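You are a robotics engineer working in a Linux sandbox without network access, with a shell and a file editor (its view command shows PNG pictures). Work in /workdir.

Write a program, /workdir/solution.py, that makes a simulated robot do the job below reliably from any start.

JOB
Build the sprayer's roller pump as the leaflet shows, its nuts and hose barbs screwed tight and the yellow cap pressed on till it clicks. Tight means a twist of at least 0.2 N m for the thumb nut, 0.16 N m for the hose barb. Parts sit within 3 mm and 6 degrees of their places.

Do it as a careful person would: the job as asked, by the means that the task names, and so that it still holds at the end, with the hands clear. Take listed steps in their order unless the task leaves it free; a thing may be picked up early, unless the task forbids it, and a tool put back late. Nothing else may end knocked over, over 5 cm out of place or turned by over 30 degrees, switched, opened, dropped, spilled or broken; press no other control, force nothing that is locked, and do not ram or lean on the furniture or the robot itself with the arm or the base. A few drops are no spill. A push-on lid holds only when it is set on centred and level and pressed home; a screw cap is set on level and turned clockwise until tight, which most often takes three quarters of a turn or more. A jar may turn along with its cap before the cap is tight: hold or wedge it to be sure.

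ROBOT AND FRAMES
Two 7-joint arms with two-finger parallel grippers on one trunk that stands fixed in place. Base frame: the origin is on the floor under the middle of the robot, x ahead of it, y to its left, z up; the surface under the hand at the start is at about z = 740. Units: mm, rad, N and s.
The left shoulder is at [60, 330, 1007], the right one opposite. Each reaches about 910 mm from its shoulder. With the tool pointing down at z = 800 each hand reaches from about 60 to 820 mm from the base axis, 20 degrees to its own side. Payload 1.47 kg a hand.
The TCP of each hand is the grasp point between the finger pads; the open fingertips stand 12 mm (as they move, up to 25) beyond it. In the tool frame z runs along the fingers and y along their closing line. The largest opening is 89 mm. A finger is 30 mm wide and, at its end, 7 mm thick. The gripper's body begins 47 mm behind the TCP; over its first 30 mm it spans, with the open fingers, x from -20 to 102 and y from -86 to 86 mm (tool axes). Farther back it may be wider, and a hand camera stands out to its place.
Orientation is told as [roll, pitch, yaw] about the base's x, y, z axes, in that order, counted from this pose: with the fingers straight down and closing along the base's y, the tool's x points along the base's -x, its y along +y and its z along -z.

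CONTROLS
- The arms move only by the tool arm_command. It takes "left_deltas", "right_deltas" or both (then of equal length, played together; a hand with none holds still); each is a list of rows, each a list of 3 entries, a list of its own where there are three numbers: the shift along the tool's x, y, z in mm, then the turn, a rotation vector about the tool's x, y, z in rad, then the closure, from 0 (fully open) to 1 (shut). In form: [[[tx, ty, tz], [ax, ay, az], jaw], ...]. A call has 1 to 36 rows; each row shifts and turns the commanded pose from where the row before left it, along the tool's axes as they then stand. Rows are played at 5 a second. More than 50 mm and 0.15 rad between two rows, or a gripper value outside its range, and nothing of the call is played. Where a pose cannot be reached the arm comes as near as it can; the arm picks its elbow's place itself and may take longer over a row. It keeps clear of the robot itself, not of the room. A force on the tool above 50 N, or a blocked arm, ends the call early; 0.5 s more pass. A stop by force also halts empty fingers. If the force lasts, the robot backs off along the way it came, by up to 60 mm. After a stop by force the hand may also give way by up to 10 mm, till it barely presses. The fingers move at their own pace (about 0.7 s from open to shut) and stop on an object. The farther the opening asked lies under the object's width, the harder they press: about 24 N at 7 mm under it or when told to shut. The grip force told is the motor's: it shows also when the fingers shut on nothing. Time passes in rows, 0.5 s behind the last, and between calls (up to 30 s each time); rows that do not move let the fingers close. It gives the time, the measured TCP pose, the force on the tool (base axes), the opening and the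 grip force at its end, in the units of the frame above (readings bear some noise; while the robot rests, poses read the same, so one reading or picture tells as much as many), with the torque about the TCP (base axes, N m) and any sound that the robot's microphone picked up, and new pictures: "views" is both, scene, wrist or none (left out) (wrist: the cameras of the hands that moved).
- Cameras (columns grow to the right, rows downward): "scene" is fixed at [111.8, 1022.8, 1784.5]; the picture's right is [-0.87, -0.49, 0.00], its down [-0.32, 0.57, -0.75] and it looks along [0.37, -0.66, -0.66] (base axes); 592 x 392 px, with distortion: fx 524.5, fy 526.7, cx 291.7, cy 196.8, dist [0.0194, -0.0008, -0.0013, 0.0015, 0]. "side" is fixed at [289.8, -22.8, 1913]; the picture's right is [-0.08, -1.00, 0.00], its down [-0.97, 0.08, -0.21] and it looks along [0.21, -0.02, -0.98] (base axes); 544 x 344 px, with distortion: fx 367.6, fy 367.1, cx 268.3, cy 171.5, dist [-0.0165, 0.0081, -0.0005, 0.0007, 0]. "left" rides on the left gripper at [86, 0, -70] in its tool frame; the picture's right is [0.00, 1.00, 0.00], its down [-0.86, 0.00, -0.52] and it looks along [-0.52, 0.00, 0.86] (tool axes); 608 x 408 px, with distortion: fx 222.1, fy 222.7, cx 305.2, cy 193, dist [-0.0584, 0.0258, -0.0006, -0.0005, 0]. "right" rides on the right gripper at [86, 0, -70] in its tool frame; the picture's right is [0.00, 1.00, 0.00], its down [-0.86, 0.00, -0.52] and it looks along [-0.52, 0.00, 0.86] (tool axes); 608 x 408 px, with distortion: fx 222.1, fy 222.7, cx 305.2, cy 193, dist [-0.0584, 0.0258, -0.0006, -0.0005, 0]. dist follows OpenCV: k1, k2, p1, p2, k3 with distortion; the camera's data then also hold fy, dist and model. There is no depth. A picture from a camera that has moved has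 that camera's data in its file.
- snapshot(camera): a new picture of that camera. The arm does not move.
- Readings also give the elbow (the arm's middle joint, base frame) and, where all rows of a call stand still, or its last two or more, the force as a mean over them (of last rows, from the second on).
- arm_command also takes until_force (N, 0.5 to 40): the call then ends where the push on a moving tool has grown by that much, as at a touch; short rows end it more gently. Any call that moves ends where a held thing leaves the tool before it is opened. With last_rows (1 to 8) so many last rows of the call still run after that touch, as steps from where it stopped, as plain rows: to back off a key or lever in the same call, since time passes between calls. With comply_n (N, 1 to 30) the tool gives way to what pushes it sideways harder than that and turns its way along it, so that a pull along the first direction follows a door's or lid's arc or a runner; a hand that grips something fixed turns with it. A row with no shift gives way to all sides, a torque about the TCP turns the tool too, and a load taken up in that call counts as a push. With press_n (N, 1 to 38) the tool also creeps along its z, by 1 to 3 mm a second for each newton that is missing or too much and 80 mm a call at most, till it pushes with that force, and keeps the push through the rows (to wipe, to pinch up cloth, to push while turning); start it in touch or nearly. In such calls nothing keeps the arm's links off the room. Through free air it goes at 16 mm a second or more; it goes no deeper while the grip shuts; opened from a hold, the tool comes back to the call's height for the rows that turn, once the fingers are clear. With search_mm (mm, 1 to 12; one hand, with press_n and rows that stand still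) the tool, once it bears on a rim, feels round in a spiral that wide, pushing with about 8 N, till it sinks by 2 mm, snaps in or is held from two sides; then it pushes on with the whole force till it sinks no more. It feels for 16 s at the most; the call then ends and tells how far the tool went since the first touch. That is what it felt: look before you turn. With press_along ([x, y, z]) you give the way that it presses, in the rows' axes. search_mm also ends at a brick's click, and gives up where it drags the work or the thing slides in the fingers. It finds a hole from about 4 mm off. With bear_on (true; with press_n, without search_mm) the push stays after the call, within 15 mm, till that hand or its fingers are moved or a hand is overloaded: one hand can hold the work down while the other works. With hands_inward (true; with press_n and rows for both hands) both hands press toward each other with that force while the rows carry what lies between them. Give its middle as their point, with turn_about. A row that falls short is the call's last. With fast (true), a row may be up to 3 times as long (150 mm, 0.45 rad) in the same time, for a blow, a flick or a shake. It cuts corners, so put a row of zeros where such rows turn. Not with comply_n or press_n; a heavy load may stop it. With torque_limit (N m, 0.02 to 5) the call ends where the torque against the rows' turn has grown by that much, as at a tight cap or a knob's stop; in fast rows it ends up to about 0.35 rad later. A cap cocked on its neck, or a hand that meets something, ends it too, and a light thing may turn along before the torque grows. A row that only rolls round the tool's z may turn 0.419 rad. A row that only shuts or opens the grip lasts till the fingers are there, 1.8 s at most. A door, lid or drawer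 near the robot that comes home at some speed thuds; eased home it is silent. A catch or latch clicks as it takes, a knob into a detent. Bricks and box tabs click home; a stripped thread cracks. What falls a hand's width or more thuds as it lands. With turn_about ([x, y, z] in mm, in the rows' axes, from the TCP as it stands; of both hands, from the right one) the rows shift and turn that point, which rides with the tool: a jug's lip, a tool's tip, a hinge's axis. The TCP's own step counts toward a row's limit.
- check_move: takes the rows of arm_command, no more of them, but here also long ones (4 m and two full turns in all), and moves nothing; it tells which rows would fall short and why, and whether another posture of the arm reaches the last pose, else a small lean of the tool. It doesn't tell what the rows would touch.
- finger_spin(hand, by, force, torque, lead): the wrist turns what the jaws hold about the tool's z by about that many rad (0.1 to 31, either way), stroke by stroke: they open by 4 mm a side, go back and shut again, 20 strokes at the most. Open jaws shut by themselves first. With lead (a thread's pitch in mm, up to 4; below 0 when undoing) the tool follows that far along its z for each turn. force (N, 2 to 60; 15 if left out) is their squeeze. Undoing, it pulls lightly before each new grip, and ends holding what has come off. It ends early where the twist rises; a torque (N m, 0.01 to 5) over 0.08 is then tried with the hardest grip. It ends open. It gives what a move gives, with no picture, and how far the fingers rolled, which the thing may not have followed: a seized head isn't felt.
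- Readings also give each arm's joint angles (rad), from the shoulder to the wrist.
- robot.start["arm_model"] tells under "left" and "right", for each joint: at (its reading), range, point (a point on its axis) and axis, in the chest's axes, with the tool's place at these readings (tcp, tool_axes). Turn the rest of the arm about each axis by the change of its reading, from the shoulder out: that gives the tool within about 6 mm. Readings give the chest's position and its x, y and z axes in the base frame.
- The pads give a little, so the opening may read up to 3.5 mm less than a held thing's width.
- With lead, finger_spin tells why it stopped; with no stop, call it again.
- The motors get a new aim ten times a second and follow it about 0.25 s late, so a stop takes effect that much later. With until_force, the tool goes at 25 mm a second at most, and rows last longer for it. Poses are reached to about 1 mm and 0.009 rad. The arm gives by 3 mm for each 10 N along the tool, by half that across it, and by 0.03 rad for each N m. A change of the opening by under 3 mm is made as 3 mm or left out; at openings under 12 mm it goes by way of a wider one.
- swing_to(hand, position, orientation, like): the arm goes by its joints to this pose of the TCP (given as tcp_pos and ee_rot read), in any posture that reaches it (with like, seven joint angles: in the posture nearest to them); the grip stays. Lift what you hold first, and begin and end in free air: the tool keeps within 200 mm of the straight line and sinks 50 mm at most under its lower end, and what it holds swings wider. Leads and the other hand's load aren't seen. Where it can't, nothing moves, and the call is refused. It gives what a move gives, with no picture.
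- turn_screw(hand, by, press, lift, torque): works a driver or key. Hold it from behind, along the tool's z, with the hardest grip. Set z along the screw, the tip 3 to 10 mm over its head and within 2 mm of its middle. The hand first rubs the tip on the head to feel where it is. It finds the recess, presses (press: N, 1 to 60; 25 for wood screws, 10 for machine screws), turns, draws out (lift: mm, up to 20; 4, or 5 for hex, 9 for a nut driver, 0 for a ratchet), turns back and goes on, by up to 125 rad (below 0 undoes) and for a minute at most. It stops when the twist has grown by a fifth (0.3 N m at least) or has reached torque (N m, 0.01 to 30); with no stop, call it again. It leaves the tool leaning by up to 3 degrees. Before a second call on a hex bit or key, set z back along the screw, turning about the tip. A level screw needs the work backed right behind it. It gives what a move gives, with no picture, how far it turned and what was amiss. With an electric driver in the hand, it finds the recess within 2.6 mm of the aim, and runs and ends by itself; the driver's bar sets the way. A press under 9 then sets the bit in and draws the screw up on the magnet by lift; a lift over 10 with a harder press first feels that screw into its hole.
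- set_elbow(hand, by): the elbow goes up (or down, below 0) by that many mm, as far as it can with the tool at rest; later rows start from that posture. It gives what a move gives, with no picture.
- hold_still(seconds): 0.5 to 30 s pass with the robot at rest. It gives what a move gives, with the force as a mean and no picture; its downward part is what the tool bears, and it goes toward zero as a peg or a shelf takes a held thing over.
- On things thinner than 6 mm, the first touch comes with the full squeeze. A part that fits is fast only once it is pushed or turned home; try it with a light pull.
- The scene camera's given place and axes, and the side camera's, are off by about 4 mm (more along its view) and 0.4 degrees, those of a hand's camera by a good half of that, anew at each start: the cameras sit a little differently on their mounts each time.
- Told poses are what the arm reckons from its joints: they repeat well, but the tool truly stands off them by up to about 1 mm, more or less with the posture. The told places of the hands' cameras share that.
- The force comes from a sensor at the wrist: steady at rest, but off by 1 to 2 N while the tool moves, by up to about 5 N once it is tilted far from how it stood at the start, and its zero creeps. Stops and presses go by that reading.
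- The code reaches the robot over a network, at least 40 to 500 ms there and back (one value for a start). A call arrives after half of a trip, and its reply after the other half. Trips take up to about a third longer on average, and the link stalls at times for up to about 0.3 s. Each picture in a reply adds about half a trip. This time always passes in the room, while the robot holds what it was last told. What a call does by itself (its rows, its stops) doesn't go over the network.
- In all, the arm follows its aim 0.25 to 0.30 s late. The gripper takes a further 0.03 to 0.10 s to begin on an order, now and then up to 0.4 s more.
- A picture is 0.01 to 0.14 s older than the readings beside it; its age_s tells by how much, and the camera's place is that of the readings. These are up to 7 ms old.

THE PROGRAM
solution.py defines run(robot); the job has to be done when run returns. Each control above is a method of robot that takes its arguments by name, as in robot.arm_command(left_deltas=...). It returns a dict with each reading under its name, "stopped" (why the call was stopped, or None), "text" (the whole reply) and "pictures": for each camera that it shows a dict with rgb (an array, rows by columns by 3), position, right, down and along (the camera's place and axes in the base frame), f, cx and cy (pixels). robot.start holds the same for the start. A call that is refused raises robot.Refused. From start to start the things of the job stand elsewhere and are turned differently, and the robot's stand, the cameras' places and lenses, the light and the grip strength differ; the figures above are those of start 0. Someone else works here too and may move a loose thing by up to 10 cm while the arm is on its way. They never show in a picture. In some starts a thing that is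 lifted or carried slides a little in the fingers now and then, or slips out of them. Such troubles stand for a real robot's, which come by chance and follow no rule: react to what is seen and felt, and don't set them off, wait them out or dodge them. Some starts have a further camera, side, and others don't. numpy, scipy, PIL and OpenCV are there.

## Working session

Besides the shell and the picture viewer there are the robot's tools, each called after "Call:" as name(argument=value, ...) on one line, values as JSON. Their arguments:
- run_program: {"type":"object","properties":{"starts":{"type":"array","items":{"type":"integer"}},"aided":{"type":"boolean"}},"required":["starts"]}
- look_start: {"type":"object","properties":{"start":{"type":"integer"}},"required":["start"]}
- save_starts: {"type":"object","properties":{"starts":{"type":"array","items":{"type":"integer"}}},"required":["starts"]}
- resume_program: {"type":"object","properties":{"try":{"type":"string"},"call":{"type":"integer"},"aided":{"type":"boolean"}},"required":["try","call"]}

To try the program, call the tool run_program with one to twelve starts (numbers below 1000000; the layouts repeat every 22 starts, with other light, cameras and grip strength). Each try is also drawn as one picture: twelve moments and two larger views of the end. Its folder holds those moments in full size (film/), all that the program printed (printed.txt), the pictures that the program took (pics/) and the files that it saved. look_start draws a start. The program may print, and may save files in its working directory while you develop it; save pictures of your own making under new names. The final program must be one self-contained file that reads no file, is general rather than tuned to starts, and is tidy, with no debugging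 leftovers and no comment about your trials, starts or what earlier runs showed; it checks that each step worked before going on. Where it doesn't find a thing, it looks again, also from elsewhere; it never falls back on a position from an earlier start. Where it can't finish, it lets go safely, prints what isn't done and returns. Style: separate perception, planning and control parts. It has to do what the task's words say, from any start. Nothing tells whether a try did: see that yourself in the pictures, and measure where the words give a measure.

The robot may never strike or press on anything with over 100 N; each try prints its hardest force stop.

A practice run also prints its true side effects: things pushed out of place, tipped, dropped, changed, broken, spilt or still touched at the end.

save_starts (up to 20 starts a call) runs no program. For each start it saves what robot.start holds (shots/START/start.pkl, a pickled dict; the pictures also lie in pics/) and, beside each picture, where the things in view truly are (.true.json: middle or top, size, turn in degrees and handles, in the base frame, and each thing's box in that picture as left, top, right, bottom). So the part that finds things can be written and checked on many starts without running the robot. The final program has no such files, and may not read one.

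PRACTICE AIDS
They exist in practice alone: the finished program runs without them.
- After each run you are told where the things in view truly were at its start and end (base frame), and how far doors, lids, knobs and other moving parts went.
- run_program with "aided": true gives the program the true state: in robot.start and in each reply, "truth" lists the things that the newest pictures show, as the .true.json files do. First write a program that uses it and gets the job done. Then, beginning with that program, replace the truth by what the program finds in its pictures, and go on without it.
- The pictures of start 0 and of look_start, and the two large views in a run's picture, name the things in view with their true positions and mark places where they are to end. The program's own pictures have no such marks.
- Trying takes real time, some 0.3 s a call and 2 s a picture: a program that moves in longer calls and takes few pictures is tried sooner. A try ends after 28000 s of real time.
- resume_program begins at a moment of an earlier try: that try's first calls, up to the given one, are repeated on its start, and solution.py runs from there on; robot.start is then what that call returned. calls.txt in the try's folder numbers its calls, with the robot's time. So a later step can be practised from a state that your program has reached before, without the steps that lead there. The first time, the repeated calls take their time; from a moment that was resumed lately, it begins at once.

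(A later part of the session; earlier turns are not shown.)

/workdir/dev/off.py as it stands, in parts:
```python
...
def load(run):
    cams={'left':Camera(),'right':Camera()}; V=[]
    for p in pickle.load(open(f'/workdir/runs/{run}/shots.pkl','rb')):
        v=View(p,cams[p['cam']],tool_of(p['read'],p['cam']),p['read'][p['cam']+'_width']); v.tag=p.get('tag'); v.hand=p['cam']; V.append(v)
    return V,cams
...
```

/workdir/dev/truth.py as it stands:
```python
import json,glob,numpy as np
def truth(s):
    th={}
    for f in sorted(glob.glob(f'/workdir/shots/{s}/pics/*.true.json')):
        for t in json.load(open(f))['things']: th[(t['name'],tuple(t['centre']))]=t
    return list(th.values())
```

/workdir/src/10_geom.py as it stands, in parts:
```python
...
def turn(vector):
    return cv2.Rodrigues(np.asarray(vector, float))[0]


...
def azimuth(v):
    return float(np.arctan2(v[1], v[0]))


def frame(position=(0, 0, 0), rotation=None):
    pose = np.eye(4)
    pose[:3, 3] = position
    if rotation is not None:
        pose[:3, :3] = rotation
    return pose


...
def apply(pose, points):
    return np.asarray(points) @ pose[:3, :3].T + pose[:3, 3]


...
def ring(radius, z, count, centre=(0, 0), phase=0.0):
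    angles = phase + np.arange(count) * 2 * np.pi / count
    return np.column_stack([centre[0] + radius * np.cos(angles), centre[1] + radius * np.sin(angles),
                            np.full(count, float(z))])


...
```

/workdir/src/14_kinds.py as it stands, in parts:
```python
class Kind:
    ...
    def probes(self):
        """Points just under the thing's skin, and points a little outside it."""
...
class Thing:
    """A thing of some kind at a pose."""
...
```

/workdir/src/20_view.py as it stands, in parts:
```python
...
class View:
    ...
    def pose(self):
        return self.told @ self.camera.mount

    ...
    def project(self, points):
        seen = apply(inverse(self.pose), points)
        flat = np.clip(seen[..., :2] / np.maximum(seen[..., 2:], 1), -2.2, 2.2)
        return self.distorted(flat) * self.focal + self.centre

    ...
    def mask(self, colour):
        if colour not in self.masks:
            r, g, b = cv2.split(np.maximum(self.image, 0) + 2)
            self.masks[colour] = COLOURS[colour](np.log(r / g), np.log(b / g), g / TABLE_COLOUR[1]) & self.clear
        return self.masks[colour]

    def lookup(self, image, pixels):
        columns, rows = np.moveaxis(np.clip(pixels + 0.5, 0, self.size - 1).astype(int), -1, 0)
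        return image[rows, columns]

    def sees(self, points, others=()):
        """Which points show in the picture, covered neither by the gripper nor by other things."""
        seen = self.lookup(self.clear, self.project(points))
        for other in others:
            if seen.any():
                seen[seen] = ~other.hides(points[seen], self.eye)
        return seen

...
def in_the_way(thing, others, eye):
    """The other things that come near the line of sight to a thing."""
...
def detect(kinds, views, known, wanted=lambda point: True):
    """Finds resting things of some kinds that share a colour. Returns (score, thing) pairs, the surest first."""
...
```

View /tmp/a.png

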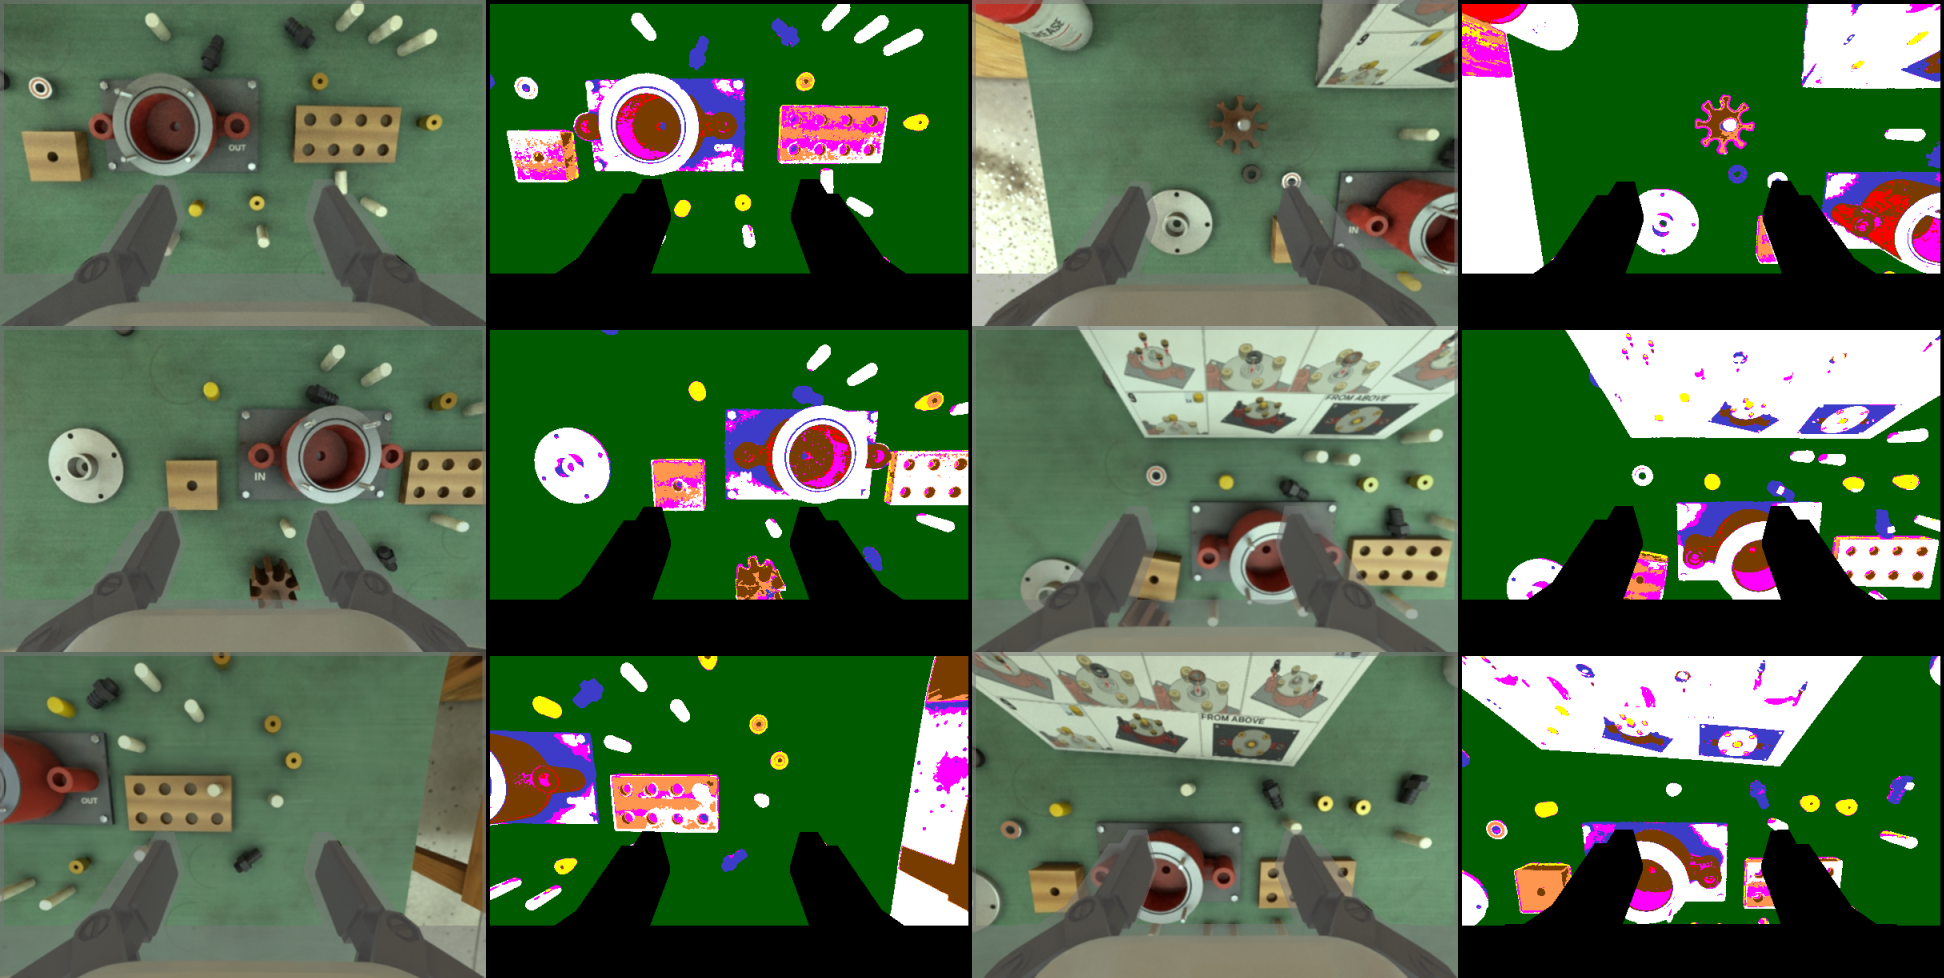

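```bash
cd /workdir && cat >> dev/off.py <<'EOF'
STARTS=(0,3,5,6,8,10,14,15,19,21)
NAMES={'slotted rotor':ROTOR,'pump roller':ROLLER,'end plate':PLATE,'shaft seal':SEAL,'pump bearing':BEARING,'thumb nut':NUT}
def true_things(s):
    out=[]
    for t in truth(s):
        k=NAMES[t['name']]; c=np.array(t['centre']); 
        th=Thing(k,frame(c-Z*k.height/2,turn(Z*np.radians(t['yaw'])+(Z*np.pi/4 if k is PLATE else 0)*0))); th.tilt=t['tilt']; th.c=c; out.append(th)
    return out
EOF
cat > /tmp/t.py <<'EOF'
exec(open('/workdir/dev/off.py').read())
import collections
C=collections.defaultdict(list)
for s in STARTS:
    V,c=load(f'006_start{s}'); tt=[t for t in true_things(s) if t.tilt==0]
    pump=detect([PUMP],V[2:8]+V[12:18],[]); wood=detect([ROLLER_RACK,ROTOR_BLOCK],V[2:],[pump[0][1]])
    print(s,[(t.kind.name,round(sc,2),t.pose[:3,3],round(np.degrees(azimuth(t.pose[:3,0])),1)) for sc,t in pump+wood])
    al=tt+[pump[0][1]]+[t for _,t in wood[:2]]
    for v in V[2:]:
        for t in al:
            P=apply(t.pose,t.kind.probes[0])
            if t.kind in(ROLLER,NUT): P=apply(t.pose,np.array([[0,0,z] for z in(10,20,30,38)]) if t.kind is ROLLER else ring(8,20,8))
            P=P[v.sees(P,in_the_way(t,al,v.eye))]
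            if len(P): C[t.kind.name].append(v.lookup(v.image,v.project(P)))
        C['table'].append(v.image[v.mask('table')][::2000])
pickle.dump(C,open('/tmp/C.pkl','wb'))
EOF
time python /tmp/t.py
cat > /tmp/u.py <<'EOF'
import pickle,numpy as np,cv2
C=pickle.load(open('/tmp/C.pkl','rb')); ims=[]
for k,v in C.items():
    v=np.vstack(v)+2; a=np.log(v[:,0]/v[:,1]); b=np.log(v[:,2]/v[:,1]); L=np.log(v[:,1]/118)
    pair=[]
    for y,y0 in((b,0.4),(L,1.0)):
        im=np.zeros((380,380,3),np.uint8)+255
        for g in np.arange(-2,2,0.5):
            cv2.line(im,(int((g+.6)*190),0),(int((g+.6)*190),380),(200,200,200) if abs(g)>.01 else (0,0,0)); cv2.line(im,(0,int((y0-g)*170)),(380,int((y0-g)*170)),(200,200,200) if abs(g)>.01 else (0,0,0))
        for x,yy,c in zip(a,y,v): cv2.circle(im,(int((x+.6)*190),int((y0-yy)*170)),0,tuple(int(min(255,q*.8)) for q in c))
        cv2.putText(im,k,(220,20),0,.6,(0,0,0)); pair.append(im)
    ims.append(np.vstack(pair))
    print(k,len(v),*[np.percentile(q,[3,15,50,85,97]).round(2) for q in(a,b,np.exp(L))])
while len(ims)%5: ims.append(ims[0]*0)
cv2.imwrite('/tmp/a.png',np.vstack([np.hstack(ims[i:i+5]) for i in range(0,len(ims),5)])[...,::-1])
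EOF
python /tmp/u.py
```

```text
0 [('pump body', np.float64(0.63), array([599.56,  23.67, 740.64]), np.float64(44.9)), ('pump body', np.float64(0.58), array([906.83, -23.14, 739.48]), np.float64(99.0)), ('pump body', np.float64(0.55), array([ 229.87, -743.26,  739.99]), np.float64(89.2)), ('pump body', np.float64(0.54), array([362.18, 750.2 , 739.98]), np.float64(170.1)), ('pump body', np.float64(0.53), array([571.69, 756.26, 739.93]), np.float64(175.3)), ('pump body', np.float64(0.53), array([162.91,  91.42, 740.04]), np.float64(6.1)), ('pump body', np.float64(0.5), array([582.  , 425.11, 739.88]), np.float64(-0.7)), ('pump body', np.float64(0.47), array([177.37, 375.97, 739.97]), np.float64(1.3)), ('pump body', np.float64(0.45), array([ 164.26, -380.33,  740.04]), np.float64(1.5)), ('pump body', np.float64(0.41), array([ 604.66, -733.42,  739.91]), np.float64(0.9)), ('rack', np.float64(1.42), array([ 588.39, -285.19,  744.91]), np.float64(-0.3)), ('block', np.float64(1.4), array([549.22, 218.45, 737.49]), np.float64(90.2)), ('block', np.float64(0.66), array([1066.99, -389.64,  740.01]), np.float64(84.1)), ('rack', np.float64(0.62), array([1062.44,  449.53,  739.83]), np.float64(173.4)), ('block', np.float64(0.48), array([769.2 , 358.2 , 739.75]), np.float64(23.1)), ('block', np.float64(0.47), array([ 391.27, -773.29,  740.03]), np.float64(78.4)), ('rack', np.float64(0.43), array([126.65, 518.58, 739.97]), np.float64(1.0))]
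3 [('pump body', np.float64(0.62), array([ 950.61, -550.59,  739.99]), np.float64(171.0)), ('pump body', np.float64(0.62), array([595.95,  23.  , 739.71]), np.float64(45.9)), ('pump body', np.float64(0.56), array([ 616.68, -669.51,  739.83]), np.float64(89.5)), ('pump body', np.float64(0.55), array([357.62, 798.19, 739.93]), np.float64(177.4)), ('pump body', np.float64(0.55), array([ 236.93, -699.72,  739.98]), np.float64(38.7)), ('pump body', np.float64(0.54), array([ 183.26, -342.64,  739.96]), np.float64(-0.2)), ('pump body', np.float64(0.54), array([170.98, 466.2 , 740.09]), np.float64(-4.6)), ('pump body', np.float64(0.53), array([568.84, 811.09, 740.64]), np.float64(177.0)), ('pump body', np.float64(0.51), array([843.38,  97.78, 739.27]), np.float64(62.3)), ('pump body', np.float64(0.5), array([653.5 , 486.68, 739.87]), np.float64(177.8)), ('pump body', np.float64(0.49), array([179.45, -57.78, 740.06]), np.float64(7.8)), ('pump body', np.float64(0.49), array([953.24, 657.08, 739.97]), np.float64(175.7)), ('pump body', np.float64(0.48), array([167.86, 182.87, 739.96]), np.float64(-1.1)), ('pump body', np.float64(0.44), array([ 347.95, -692.13,  740.05]), np.float64(2.5)), ('rack', np.float64(1.31), array([ 562.58, -209.15,  737.72]), np.float64(179.5)), ('block', np.float64(1.23), array([422.92, 212.38, 740.95]), np.float64(-11.2)), ('block', np.float64(0.73), array([1079.1 , -285.92,  740.16]), np.float64(67.9)), ('rack', np.float64(0.51), array([1047.52,  514.8 ,  739.57]), np.float64(176.1)), ('block', np.float64(0.5), array([ 383.86, -731.35,  739.98]), np.float64(92.9)), ('rack', np.float64(0.44), array([ 500.42, -707.21,  739.87]), np.float64(27.6)), ('rack', np.float64(0.38), array([ 772.09, -710.28,  740.03]), np.float64(15.7))]
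5 [('pump body', np.float64(0.63), array([ 962.98, -496.37,  740.09]), np.float64(165.8)), ('pump body', np.float64(0.59), array([592.57, 121.35, 739.2 ]), np.float64(48.1)), ('pump body', np.float64(0.55), array([174.44, 517.94, 740.05]), np.float64(-0.9)), ('pump body', np.float64(0.55), array([ 218.55, -646.8 ,  740.05]), np.float64(61.9)), ('pump body', np.float64(0.52), array([157.67,  37.63, 740.04]), np.float64(5.1)), ('pump body', np.float64(0.51), array([854.36, 127.79, 739.68]), np.float64(60.8)), ('pump body', np.float64(0.51), array([538.2 , 857.91, 740.19]), np.float64(158.2)), ('pump body', np.float64(0.49), array([ 158.92, -238.88,  740.05]), np.float64(5.0)), ('pump body', np.float64(0.48), array([619.76, 536.13, 740.36]), np.float64(43.3)), ('pump body', np.float64(0.48), array([354.54, 846.4 , 739.84]), np.float64(150.1)), ('pump body', np.float64(0.45), array([164.16, 238.54, 740.01]), np.float64(0.8)), ('pump body', np.float64(0.34), array([ 628.93, -622.51,  740.01]), np.float64(7.5)), ('block', np.float64(0.68), array([624.11, 352.42, 740.65]), np.float64(89.8)), ('rack', np.float64(0.53), array([ 567.61, -144.33,  740.63]), np.float64(22.8)), ('rack', np.float64(0.48), array([ 918.11, -647.04,  740.14]), np.float64(52.8)), ('block', np.float64(0.47), array([ 386.16, -688.19,  740.02]), np.float64(89.8)), ('block', np.float64(0.4), array([ 518.56, -671.81,  740.08]), np.float64(9.1)), ('rack', np.float64(0.38), array([ 787.04, -658.75,  739.97]), np.float64(20.3))]
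6 [('pump body', np.float64(0.6), array([600.63, 240.57, 740.66]), np.float64(56.4)), ('pump body', np.float64(0.55), array([ 243.08, -561.72,  740.01]), np.float64(39.4)), ('pump body', np.float64(0.55), array([537.01, 956.4 , 739.98]), np.float64(168.8)), ('pump body', np.float64(0.55), array([887.58, 177.19, 740.55]), np.float64(70.4)), ('pump body', np.float64(0.54), array([355.31, 939.15, 740.01]), np.float64(142.5)), ('pump body', np.float64(0.5), array([578.76, 592.5 , 740.55]), np.float64(-0.3)), ('pump body', np.float64(0.5), array([ 961.87, -402.82,  739.85]), np.float64(177.1)), ('pump body', np.float64(0.49), array([ 145.76, -137.07,  740.  ]), np.float64(14.4)), ('pump body', np.float64(0.48), array([174.19, 552.82, 740.04]), np.float64(-5.2)), ('pump body', np.float64(0.44), array([177.4 ,  68.4 , 739.93]), np.float64(3.5)), ('pump body', np.float64(0.44), array([176.82, 314.84, 739.89]), np.float64(-0.3)), ('pump body', np.float64(0.42), array([ 528.65, -527.37,  739.44]), np.float64(81.7)), ('rack', np.float64(1.4), array([560.91, -59.93, 740.47]), np.float64(-0.0)), ('block', np.float64(1.31), array([550.66, 417.11, 737.44]), np.float64(90.2)), ('block', np.float64(0.81), array([ 883.03, -541.29,  740.15]), np.float64(0.4)), ('block', np.float64(0.51), array([ 391.39, -581.  ,  739.86]), np.float64(95.8)), ('block', np.float64(0.45), array([369.14, 288.83, 739.47]), np.float64(5.7)), ('block', np.float64(0.44), array([ 516.55, -580.22,  740.08]), np.float64(8.0)), ('rack', np.float64(0.37), array([ 781.86, -562.7 ,  739.95]), np.float64(14.6))]
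8 [('pump body', np.float64(0.64), array([596.43, 220.46, 739.61]), np.float64(41.3)), ('pump body', np.float64(0.57), array([ 220.55, -553.31,  740.09]), np.float64(90.3)), ('pump body', np.float64(0.56), array([846.1 , 251.03, 739.57]), np.float64(69.1)), ('pump body', np.float64(0.55), array([565.71, 956.7 , 739.96]), np.float64(178.2)), ('pump body', np.float64(0.55), array([361.07, 951.22, 739.66]), np.float64(177.2)), ('pump body', np.float64(0.52), array([173.53, 566.73, 739.99]), np.float64(-3.8)), ('pump body', np.float64(0.48), array([544.74, 597.62, 739.99]), np.float64(6.8)), ('pump body', np.float64(0.48), array([ 167.79, -129.62,  739.99]), np.float64(1.6)), ('pump body', np.float64(0.45), array([165.53,  85.1 , 740.04]), np.float64(0.5)), ('pump body', np.float64(0.45), array([177.89, 289.71, 739.97]), np.float64(5.1)), ('pump body', np.float64(0.43), array([ 537.03, -547.51,  740.15]), np.float64(129.9)), ('block', np.float64(1.38), array([551.27, 412.81, 738.17]), np.float64(89.9)), ('rack', np.float64(1.38), array([558.88, -60.27, 737.86]), np.float64(-179.7)), ('block', np.float64(0.82), array([1052.38,  -33.06,  740.  ]), np.float64(76.3)), ('block', np.float64(0.65), array([1058.28, -176.55,  740.02]), np.float64(61.2)), ('block', np.float64(0.5), array([ 392.19, -574.99,  739.95]), np.float64(83.8)), ('rack', np.float64(0.36), array([ 776.37, -554.05,  739.99]), np.float64(17.4))]
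10 [('pump body', np.float64(0.61), array([ 953.01, -590.79,  739.96]), np.float64(174.8)), ('pump body', np.float64(0.56), array([628.15, -47.37, 739.25]), np.float64(150.9)), ('pump body', np.float64(0.55), array([ 248.6 , -751.27,  740.05]), np.float64(33.2)), ('pump body', np.float64(0.55), array([854.26,  -2.54, 739.73]), np.float64(59.3)), ('pump body', np.float64(0.53), array([355.33, 747.73, 740.39]), np.float64(143.9)), ('pump body', np.float64(0.53), array([ 637.41, -726.21,  740.11]), np.float64(83.9)), ('pump body', np.float64(0.5), array([ 150.16, -411.26,  740.01]), np.float64(21.7)), ('pump body', np.float64(0.49), array([580.97,  68.02, 737.92]), np.float64(113.3)), ('pump body', np.float64(0.49), array([563.42, 747.29, 739.9 ]), np.float64(147.3)), ('pump body', np.float64(0.48), array([505.53, 392.01, 740.05]), np.float64(36.2)), ('pump body', np.float64(0.48), array([173.31,  77.57, 739.88]), np.float64(7.9)), ('pump body', np.float64(0.46), array([162.16, 356.1 , 740.04]), np.float64(1.2)), ('rack', np.float64(1.48), array([ 562.73, -257.51,  736.88]), np.float64(180.0)), ('block', np.float64(0.86), array([1066.31, -396.18,  740.07]), np.float64(63.7)), ('block', np.float64(0.67), array([ 878.96, -729.04,  740.  ]), np.float64(-1.6)), ('rack', np.float64(0.56), array([498.  , 226.78, 739.32]), np.float64(66.5)), ('block', np.float64(0.53), array([ 394.96, -775.05,  739.85]), np.float64(82.1)), ('block', np.float64(0.49), array([1049.15,  432.56,  739.99]), np.float64(31.0)), ('rack', np.float64(0.43), array([ 513.47, -756.51,  740.03]), np.float64(29.8)), ('rack', np.float64(0.38), array([ 775.31, -762.54,  740.01]), np.float64(7.3))]
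14 [('pump body', np.float64(0.61), array([874.98, 234.61, 741.32]), np.float64(42.9)), ('pump body', np.float64(0.59), array([ 239.34, -655.92,  740.07]), np.float64(34.8)), ('pump body', np.float64(0.56), array([680.22, 843.24, 740.04]), np.float64(164.4)), ('pump body', np.float64(0.55), array([878.81,  79.83, 740.2 ]), np.float64(56.2)), ('pump body', np.float64(0.55), array([176.87, 516.47, 739.92]), np.float64(1.9)), ('pump body', np.float64(0.55), array([596.68,  64.26, 739.6 ]), np.float64(45.1)), ('pump body', np.float64(0.53), array([424.42, 852.25, 740.45]), np.float64(172.9)), ('pump body', np.float64(0.53), array([615.74, 174.65, 739.4 ]), np.float64(49.5)), ('pump body', np.float64(0.48), array([ 522.79, -638.67,  739.7 ]), np.float64(82.4)), ('pump body', np.float64(0.48), array([514.26, 445.3 , 740.49]), np.float64(4.7)), ('pump body', np.float64(0.46), array([ 168.74, -243.09,  739.97]), np.float64(167.9)), ('pump body', np.float64(0.45), array([162.33,  47.97, 740.02]), np.float64(0.5)), ('pump body', np.float64(0.42), array([178.53, 243.76, 739.89]), np.float64(7.6)), ('rack', np.float64(1.39), array([ 559.32, -162.54,  745.08]), np.float64(179.9)), ('block', np.float64(1.25), array([552.2 , 315.32, 738.35]), np.float64(89.9)), ('block', np.float64(0.96), array([ 882.77, -649.51,  740.1 ]), np.float64(0.2)), ('block', np.float64(0.8), array([1085.68, -273.51,  740.09]), np.float64(67.0)), ('block', np.float64(0.52), array([ 385.9 , -686.55,  739.93]), np.float64(94.3)), ('block', np.float64(0.43), array([677.32, 314.88, 740.53]), np.float64(73.2)), ('block', np.float64(0.36), array([ 763.48, -652.11,  740.01]), np.float64(51.3))]
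15 [('pump body', np.float64(0.6), array([ 616.51, -731.64,  740.02]), np.float64(94.8)), ('pump body', np.float64(0.58), array([676.25, 748.23, 739.97]), np.float64(160.2)), ('pump body', np.float64(0.58), array([594.36,  17.17, 740.  ]), np.float64(41.7)), ('pump body', np.float64(0.57), array([ 224.26, -754.49,  740.04]), np.float64(35.7)), ('pump body', np.float64(0.54), array([ 945.32, -541.97,  739.83]), np.float64(-0.1)), ('pump body', np.float64(0.54), array([878.66,  26.21, 740.07]), np.float64(43.8)), ('pump body', np.float64(0.53), array([546.06, 751.06, 739.88]), np.float64(175.4)), ('pump body', np.float64(0.53), array([360.49, 748.65, 739.68]), np.float64(167.7)), ('pump body', np.float64(0.5), array([149.16, 136.07, 740.02]), np.float64(15.4)), ('pump body', np.float64(0.47), array([170.63, 431.4 , 740.03]), np.float64(-5.9)), ('pump body', np.float64(0.46), array([564.25, 440.63, 739.85]), np.float64(0.3)), ('pump body', np.float64(0.46), array([ 155.64, -399.47,  739.98]), np.float64(15.3)), ('pump body', np.float64(0.46), array([ 156.27, -108.17,  739.94]), np.float64(15.7)), ('pump body', np.float64(0.45), array([ 347.04, -747.57,  740.02]), np.float64(8.2)), ('block', np.float64(1.37), array([550.76, 216.64, 736.12]), np.float64(-0.1)), ('block', np.float64(0.66), array([ 561.83, -212.29,  739.92]), np.float64(85.1)), ('block', np.float64(0.66), array([1043.9 , -380.82,  740.03]), np.float64(57.7)), ('block', np.float64(0.65), array([ 884.41, -726.47,  740.06]), np.float64(11.7)), ('rack', np.float64(0.61), array([1060.31,  445.51,  740.06]), np.float64(170.4)), ('block', np.float64(0.51), array([ 389.24, -782.65,  739.98]), np.float64(94.5)), ('block', np.float64(0.46), array([ 543.99, -121.9 ,  740.03]), np.float64(25.9)), ('block', np.float64(0.42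), array([135.89, 458.43, 739.97]), np.float64(32.9)), ('block', np.float64(0.41), array([ 772.31, -747.78,  740.03]), np.float64(58.2))]
19 [('pump body', np.float64(0.57), array([909.84,  32.08, 740.42]), np.float64(46.9)), ('pump body', np.float64(0.57), array([649.66,  12.01, 740.5 ]), np.float64(48.9)), ('pump body', np.float64(0.56), array([ 680.97, -685.13,  740.14]), np.float64(82.5)), ('pump body', np.float64(0.53), array([ 266.87, -691.41,  740.03]), np.float64(51.8)), ('pump body', np.float64(0.5), array([592.21, 800.29, 739.92]), np.float64(157.0)), ('pump body', np.float64(0.5), array([404.53, 788.99, 740.05]), np.float64(167.9)), ('pump body', np.float64(0.47), array([576.19, 432.75, 740.87]), np.float64(3.9)), ('pump body', np.float64(0.44), array([241.57, 472.75, 739.88]), np.float64(17.6)), ('pump body', np.float64(0.44), array([ 239.3 , -379.17,  740.03]), np.float64(162.7)), ('pump body', np.float64(0.4), array([216.11, 208.94, 740.22]), np.float64(26.3)), ('rack', np.float64(1.48), array([ 611.97, -212.62,  738.48]), np.float64(180.0)), ('block', np.float64(1.3), array([603.08, 265.49, 737.69]), np.float64(90.0)), ('block', np.float64(0.65), array([1093.76, -348.49,  740.04]), np.float64(53.6)), ('block', np.float64(0.59), array([ 930.4 , -683.01,  740.05]), np.float64(0.0)), ('rack', np.float64(0.54), array([ 565.3 , -748.14,  739.95]), np.float64(22.0)), ('block', np.float64(0.52), array([1098.74,  485.04,  739.93]), np.float64(40.7)), ('block', np.float64(0.48), array([ 436.09, -741.32,  740.02]), np.float64(91.2)), ('block', np.float64(0.41), array([505.2 , 232.5 , 739.46]), np.float64(17.5)), ('rack', np.float64(0.38), array([ 825.83, -715.54,  740.01]), np.float64(16.7))]
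21 [('pump body', np.float64(0.61), array([597.16,  20.77, 740.04]), np.float64(41.2)), ('pump body', np.float64(0.58), array([ 235.67, -752.98,  740.18]), np.float64(38.1)), ('pump body', np.float64(0.55), array([883.32, 158.14, 739.53]), np.float64(38.3)), ('pump body', np.float64(0.54), array([875.6 , -13.23, 740.58]), np.float64(51.3)), ('pump body', np.float64(0.53), array([563.11, 761.73, 740.04]), np.float64(178.9)), ('pump body', np.float64(0.51), array([418.57, 751.92, 739.83]), np.float64(170.0)), ('pump body', np.float64(0.48), array([ 176.27, -391.83,  739.91]), np.float64(1.4)), ('pump body', np.float64(0.47), array([536.06, 397.57, 739.87]), np.float64(7.2)), ('pump body', np.float64(0.47), array([175.43, 421.24, 739.94]), np.float64(1.2)), ('pump body', np.float64(0.44), array([176.47, -50.99, 739.89]), np.float64(-3.8)), ('pump body', np.float64(0.4), array([ 504.83, -731.54,  739.83]), np.float64(74.9)), ('rack', np.float64(1.44), array([ 559.5 , -260.44,  738.62]), np.float64(179.7)), ('block', np.float64(1.27), array([549.9 , 217.65, 740.17]), np.float64(89.7)), ('block', np.float64(0.67), array([1062.81, -387.68,  740.05]), np.float64(57.6)), ('block', np.float64(0.62), array([1054.49,  425.55,  740.06]), np.float64(39.8)), ('block', np.float64(0.48), array([ 388.51, -775.01,  739.87]), np.float64(79.1)), ('block', np.float64(0.41), array([758.66, 421.36, 740.24]), np.float64(1.1)), ('rack', np.float64(0.38), array([ 774.82, -746.77,  739.94]), np.float64(121.8))]
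roller 2654 [-0.11 -0.09 -0.07 -0.02  0.04] [-0.42 -0.3  -0.23 -0.16 -0.07] [0.82 1.05 1.38 1.91 2.1 ]
thumb nut 2368 [-0.07  0.02  0.12  0.23  0.32] [-1.54 -1.13 -0.87 -0.66 -0.47] [0.48 0.77 1.2  1.81 2.09]
pump body 11558 [-0.32 -0.11 -0.04  0.94  1.32] [-0.54 -0.3  -0.16 -0.08 -0.05] [0.13 0.31 0.67 1.35 1.9 ]
rack 15472 [0.07 0.11 0.15 0.21 0.34] [-0.87 -0.58 -0.43 -0.35 -0.26] [0.33 0.68 1.19 1.41 1.58]
block 19078 [0.1  0.13 0.17 0.23 0.35] [-0.81 -0.6  -0.49 -0.39 -0.32] [0.31 0.64 1.17 1.34 1.47]
table 11186 [-0.36 -0.34 -0.32 -0.29 -0.24] [-0.33 -0.3  -0.28 -0.25 -0.13] [0.68 0.87 1.01 1.11 1.21]
rotor 8006 [-0.06  0.14  0.27  0.43  0.68] [-1.01 -0.71 -0.37 -0.24 -0.17] [0.09 0.21 0.55 0.75 0.94]
end plate 10767 [-0.13 -0.1  -0.07 -0.04  0.  ] [-0.23 -0.17 -0.13 -0.08 -0.04] [0.67 1.16 1.47 1.78 2.08]
seal 3896 [-0.29 -0.17 -0.05 -0.02  0.02] [-0.29 -0.23 -0.18 -0.14 -0.02] [0.22 0.42 0.66 0.76 1.71]
bearing 4374 [-0.31 -0.21  0.02  0.27  0.39] [-0.5  -0.34 -0.21 -0.12 -0.02] [0.47 0.64 1.03 1.41 1.84]
real	1m26.736s
user	1m26.174s
sys	0m0.875s
```

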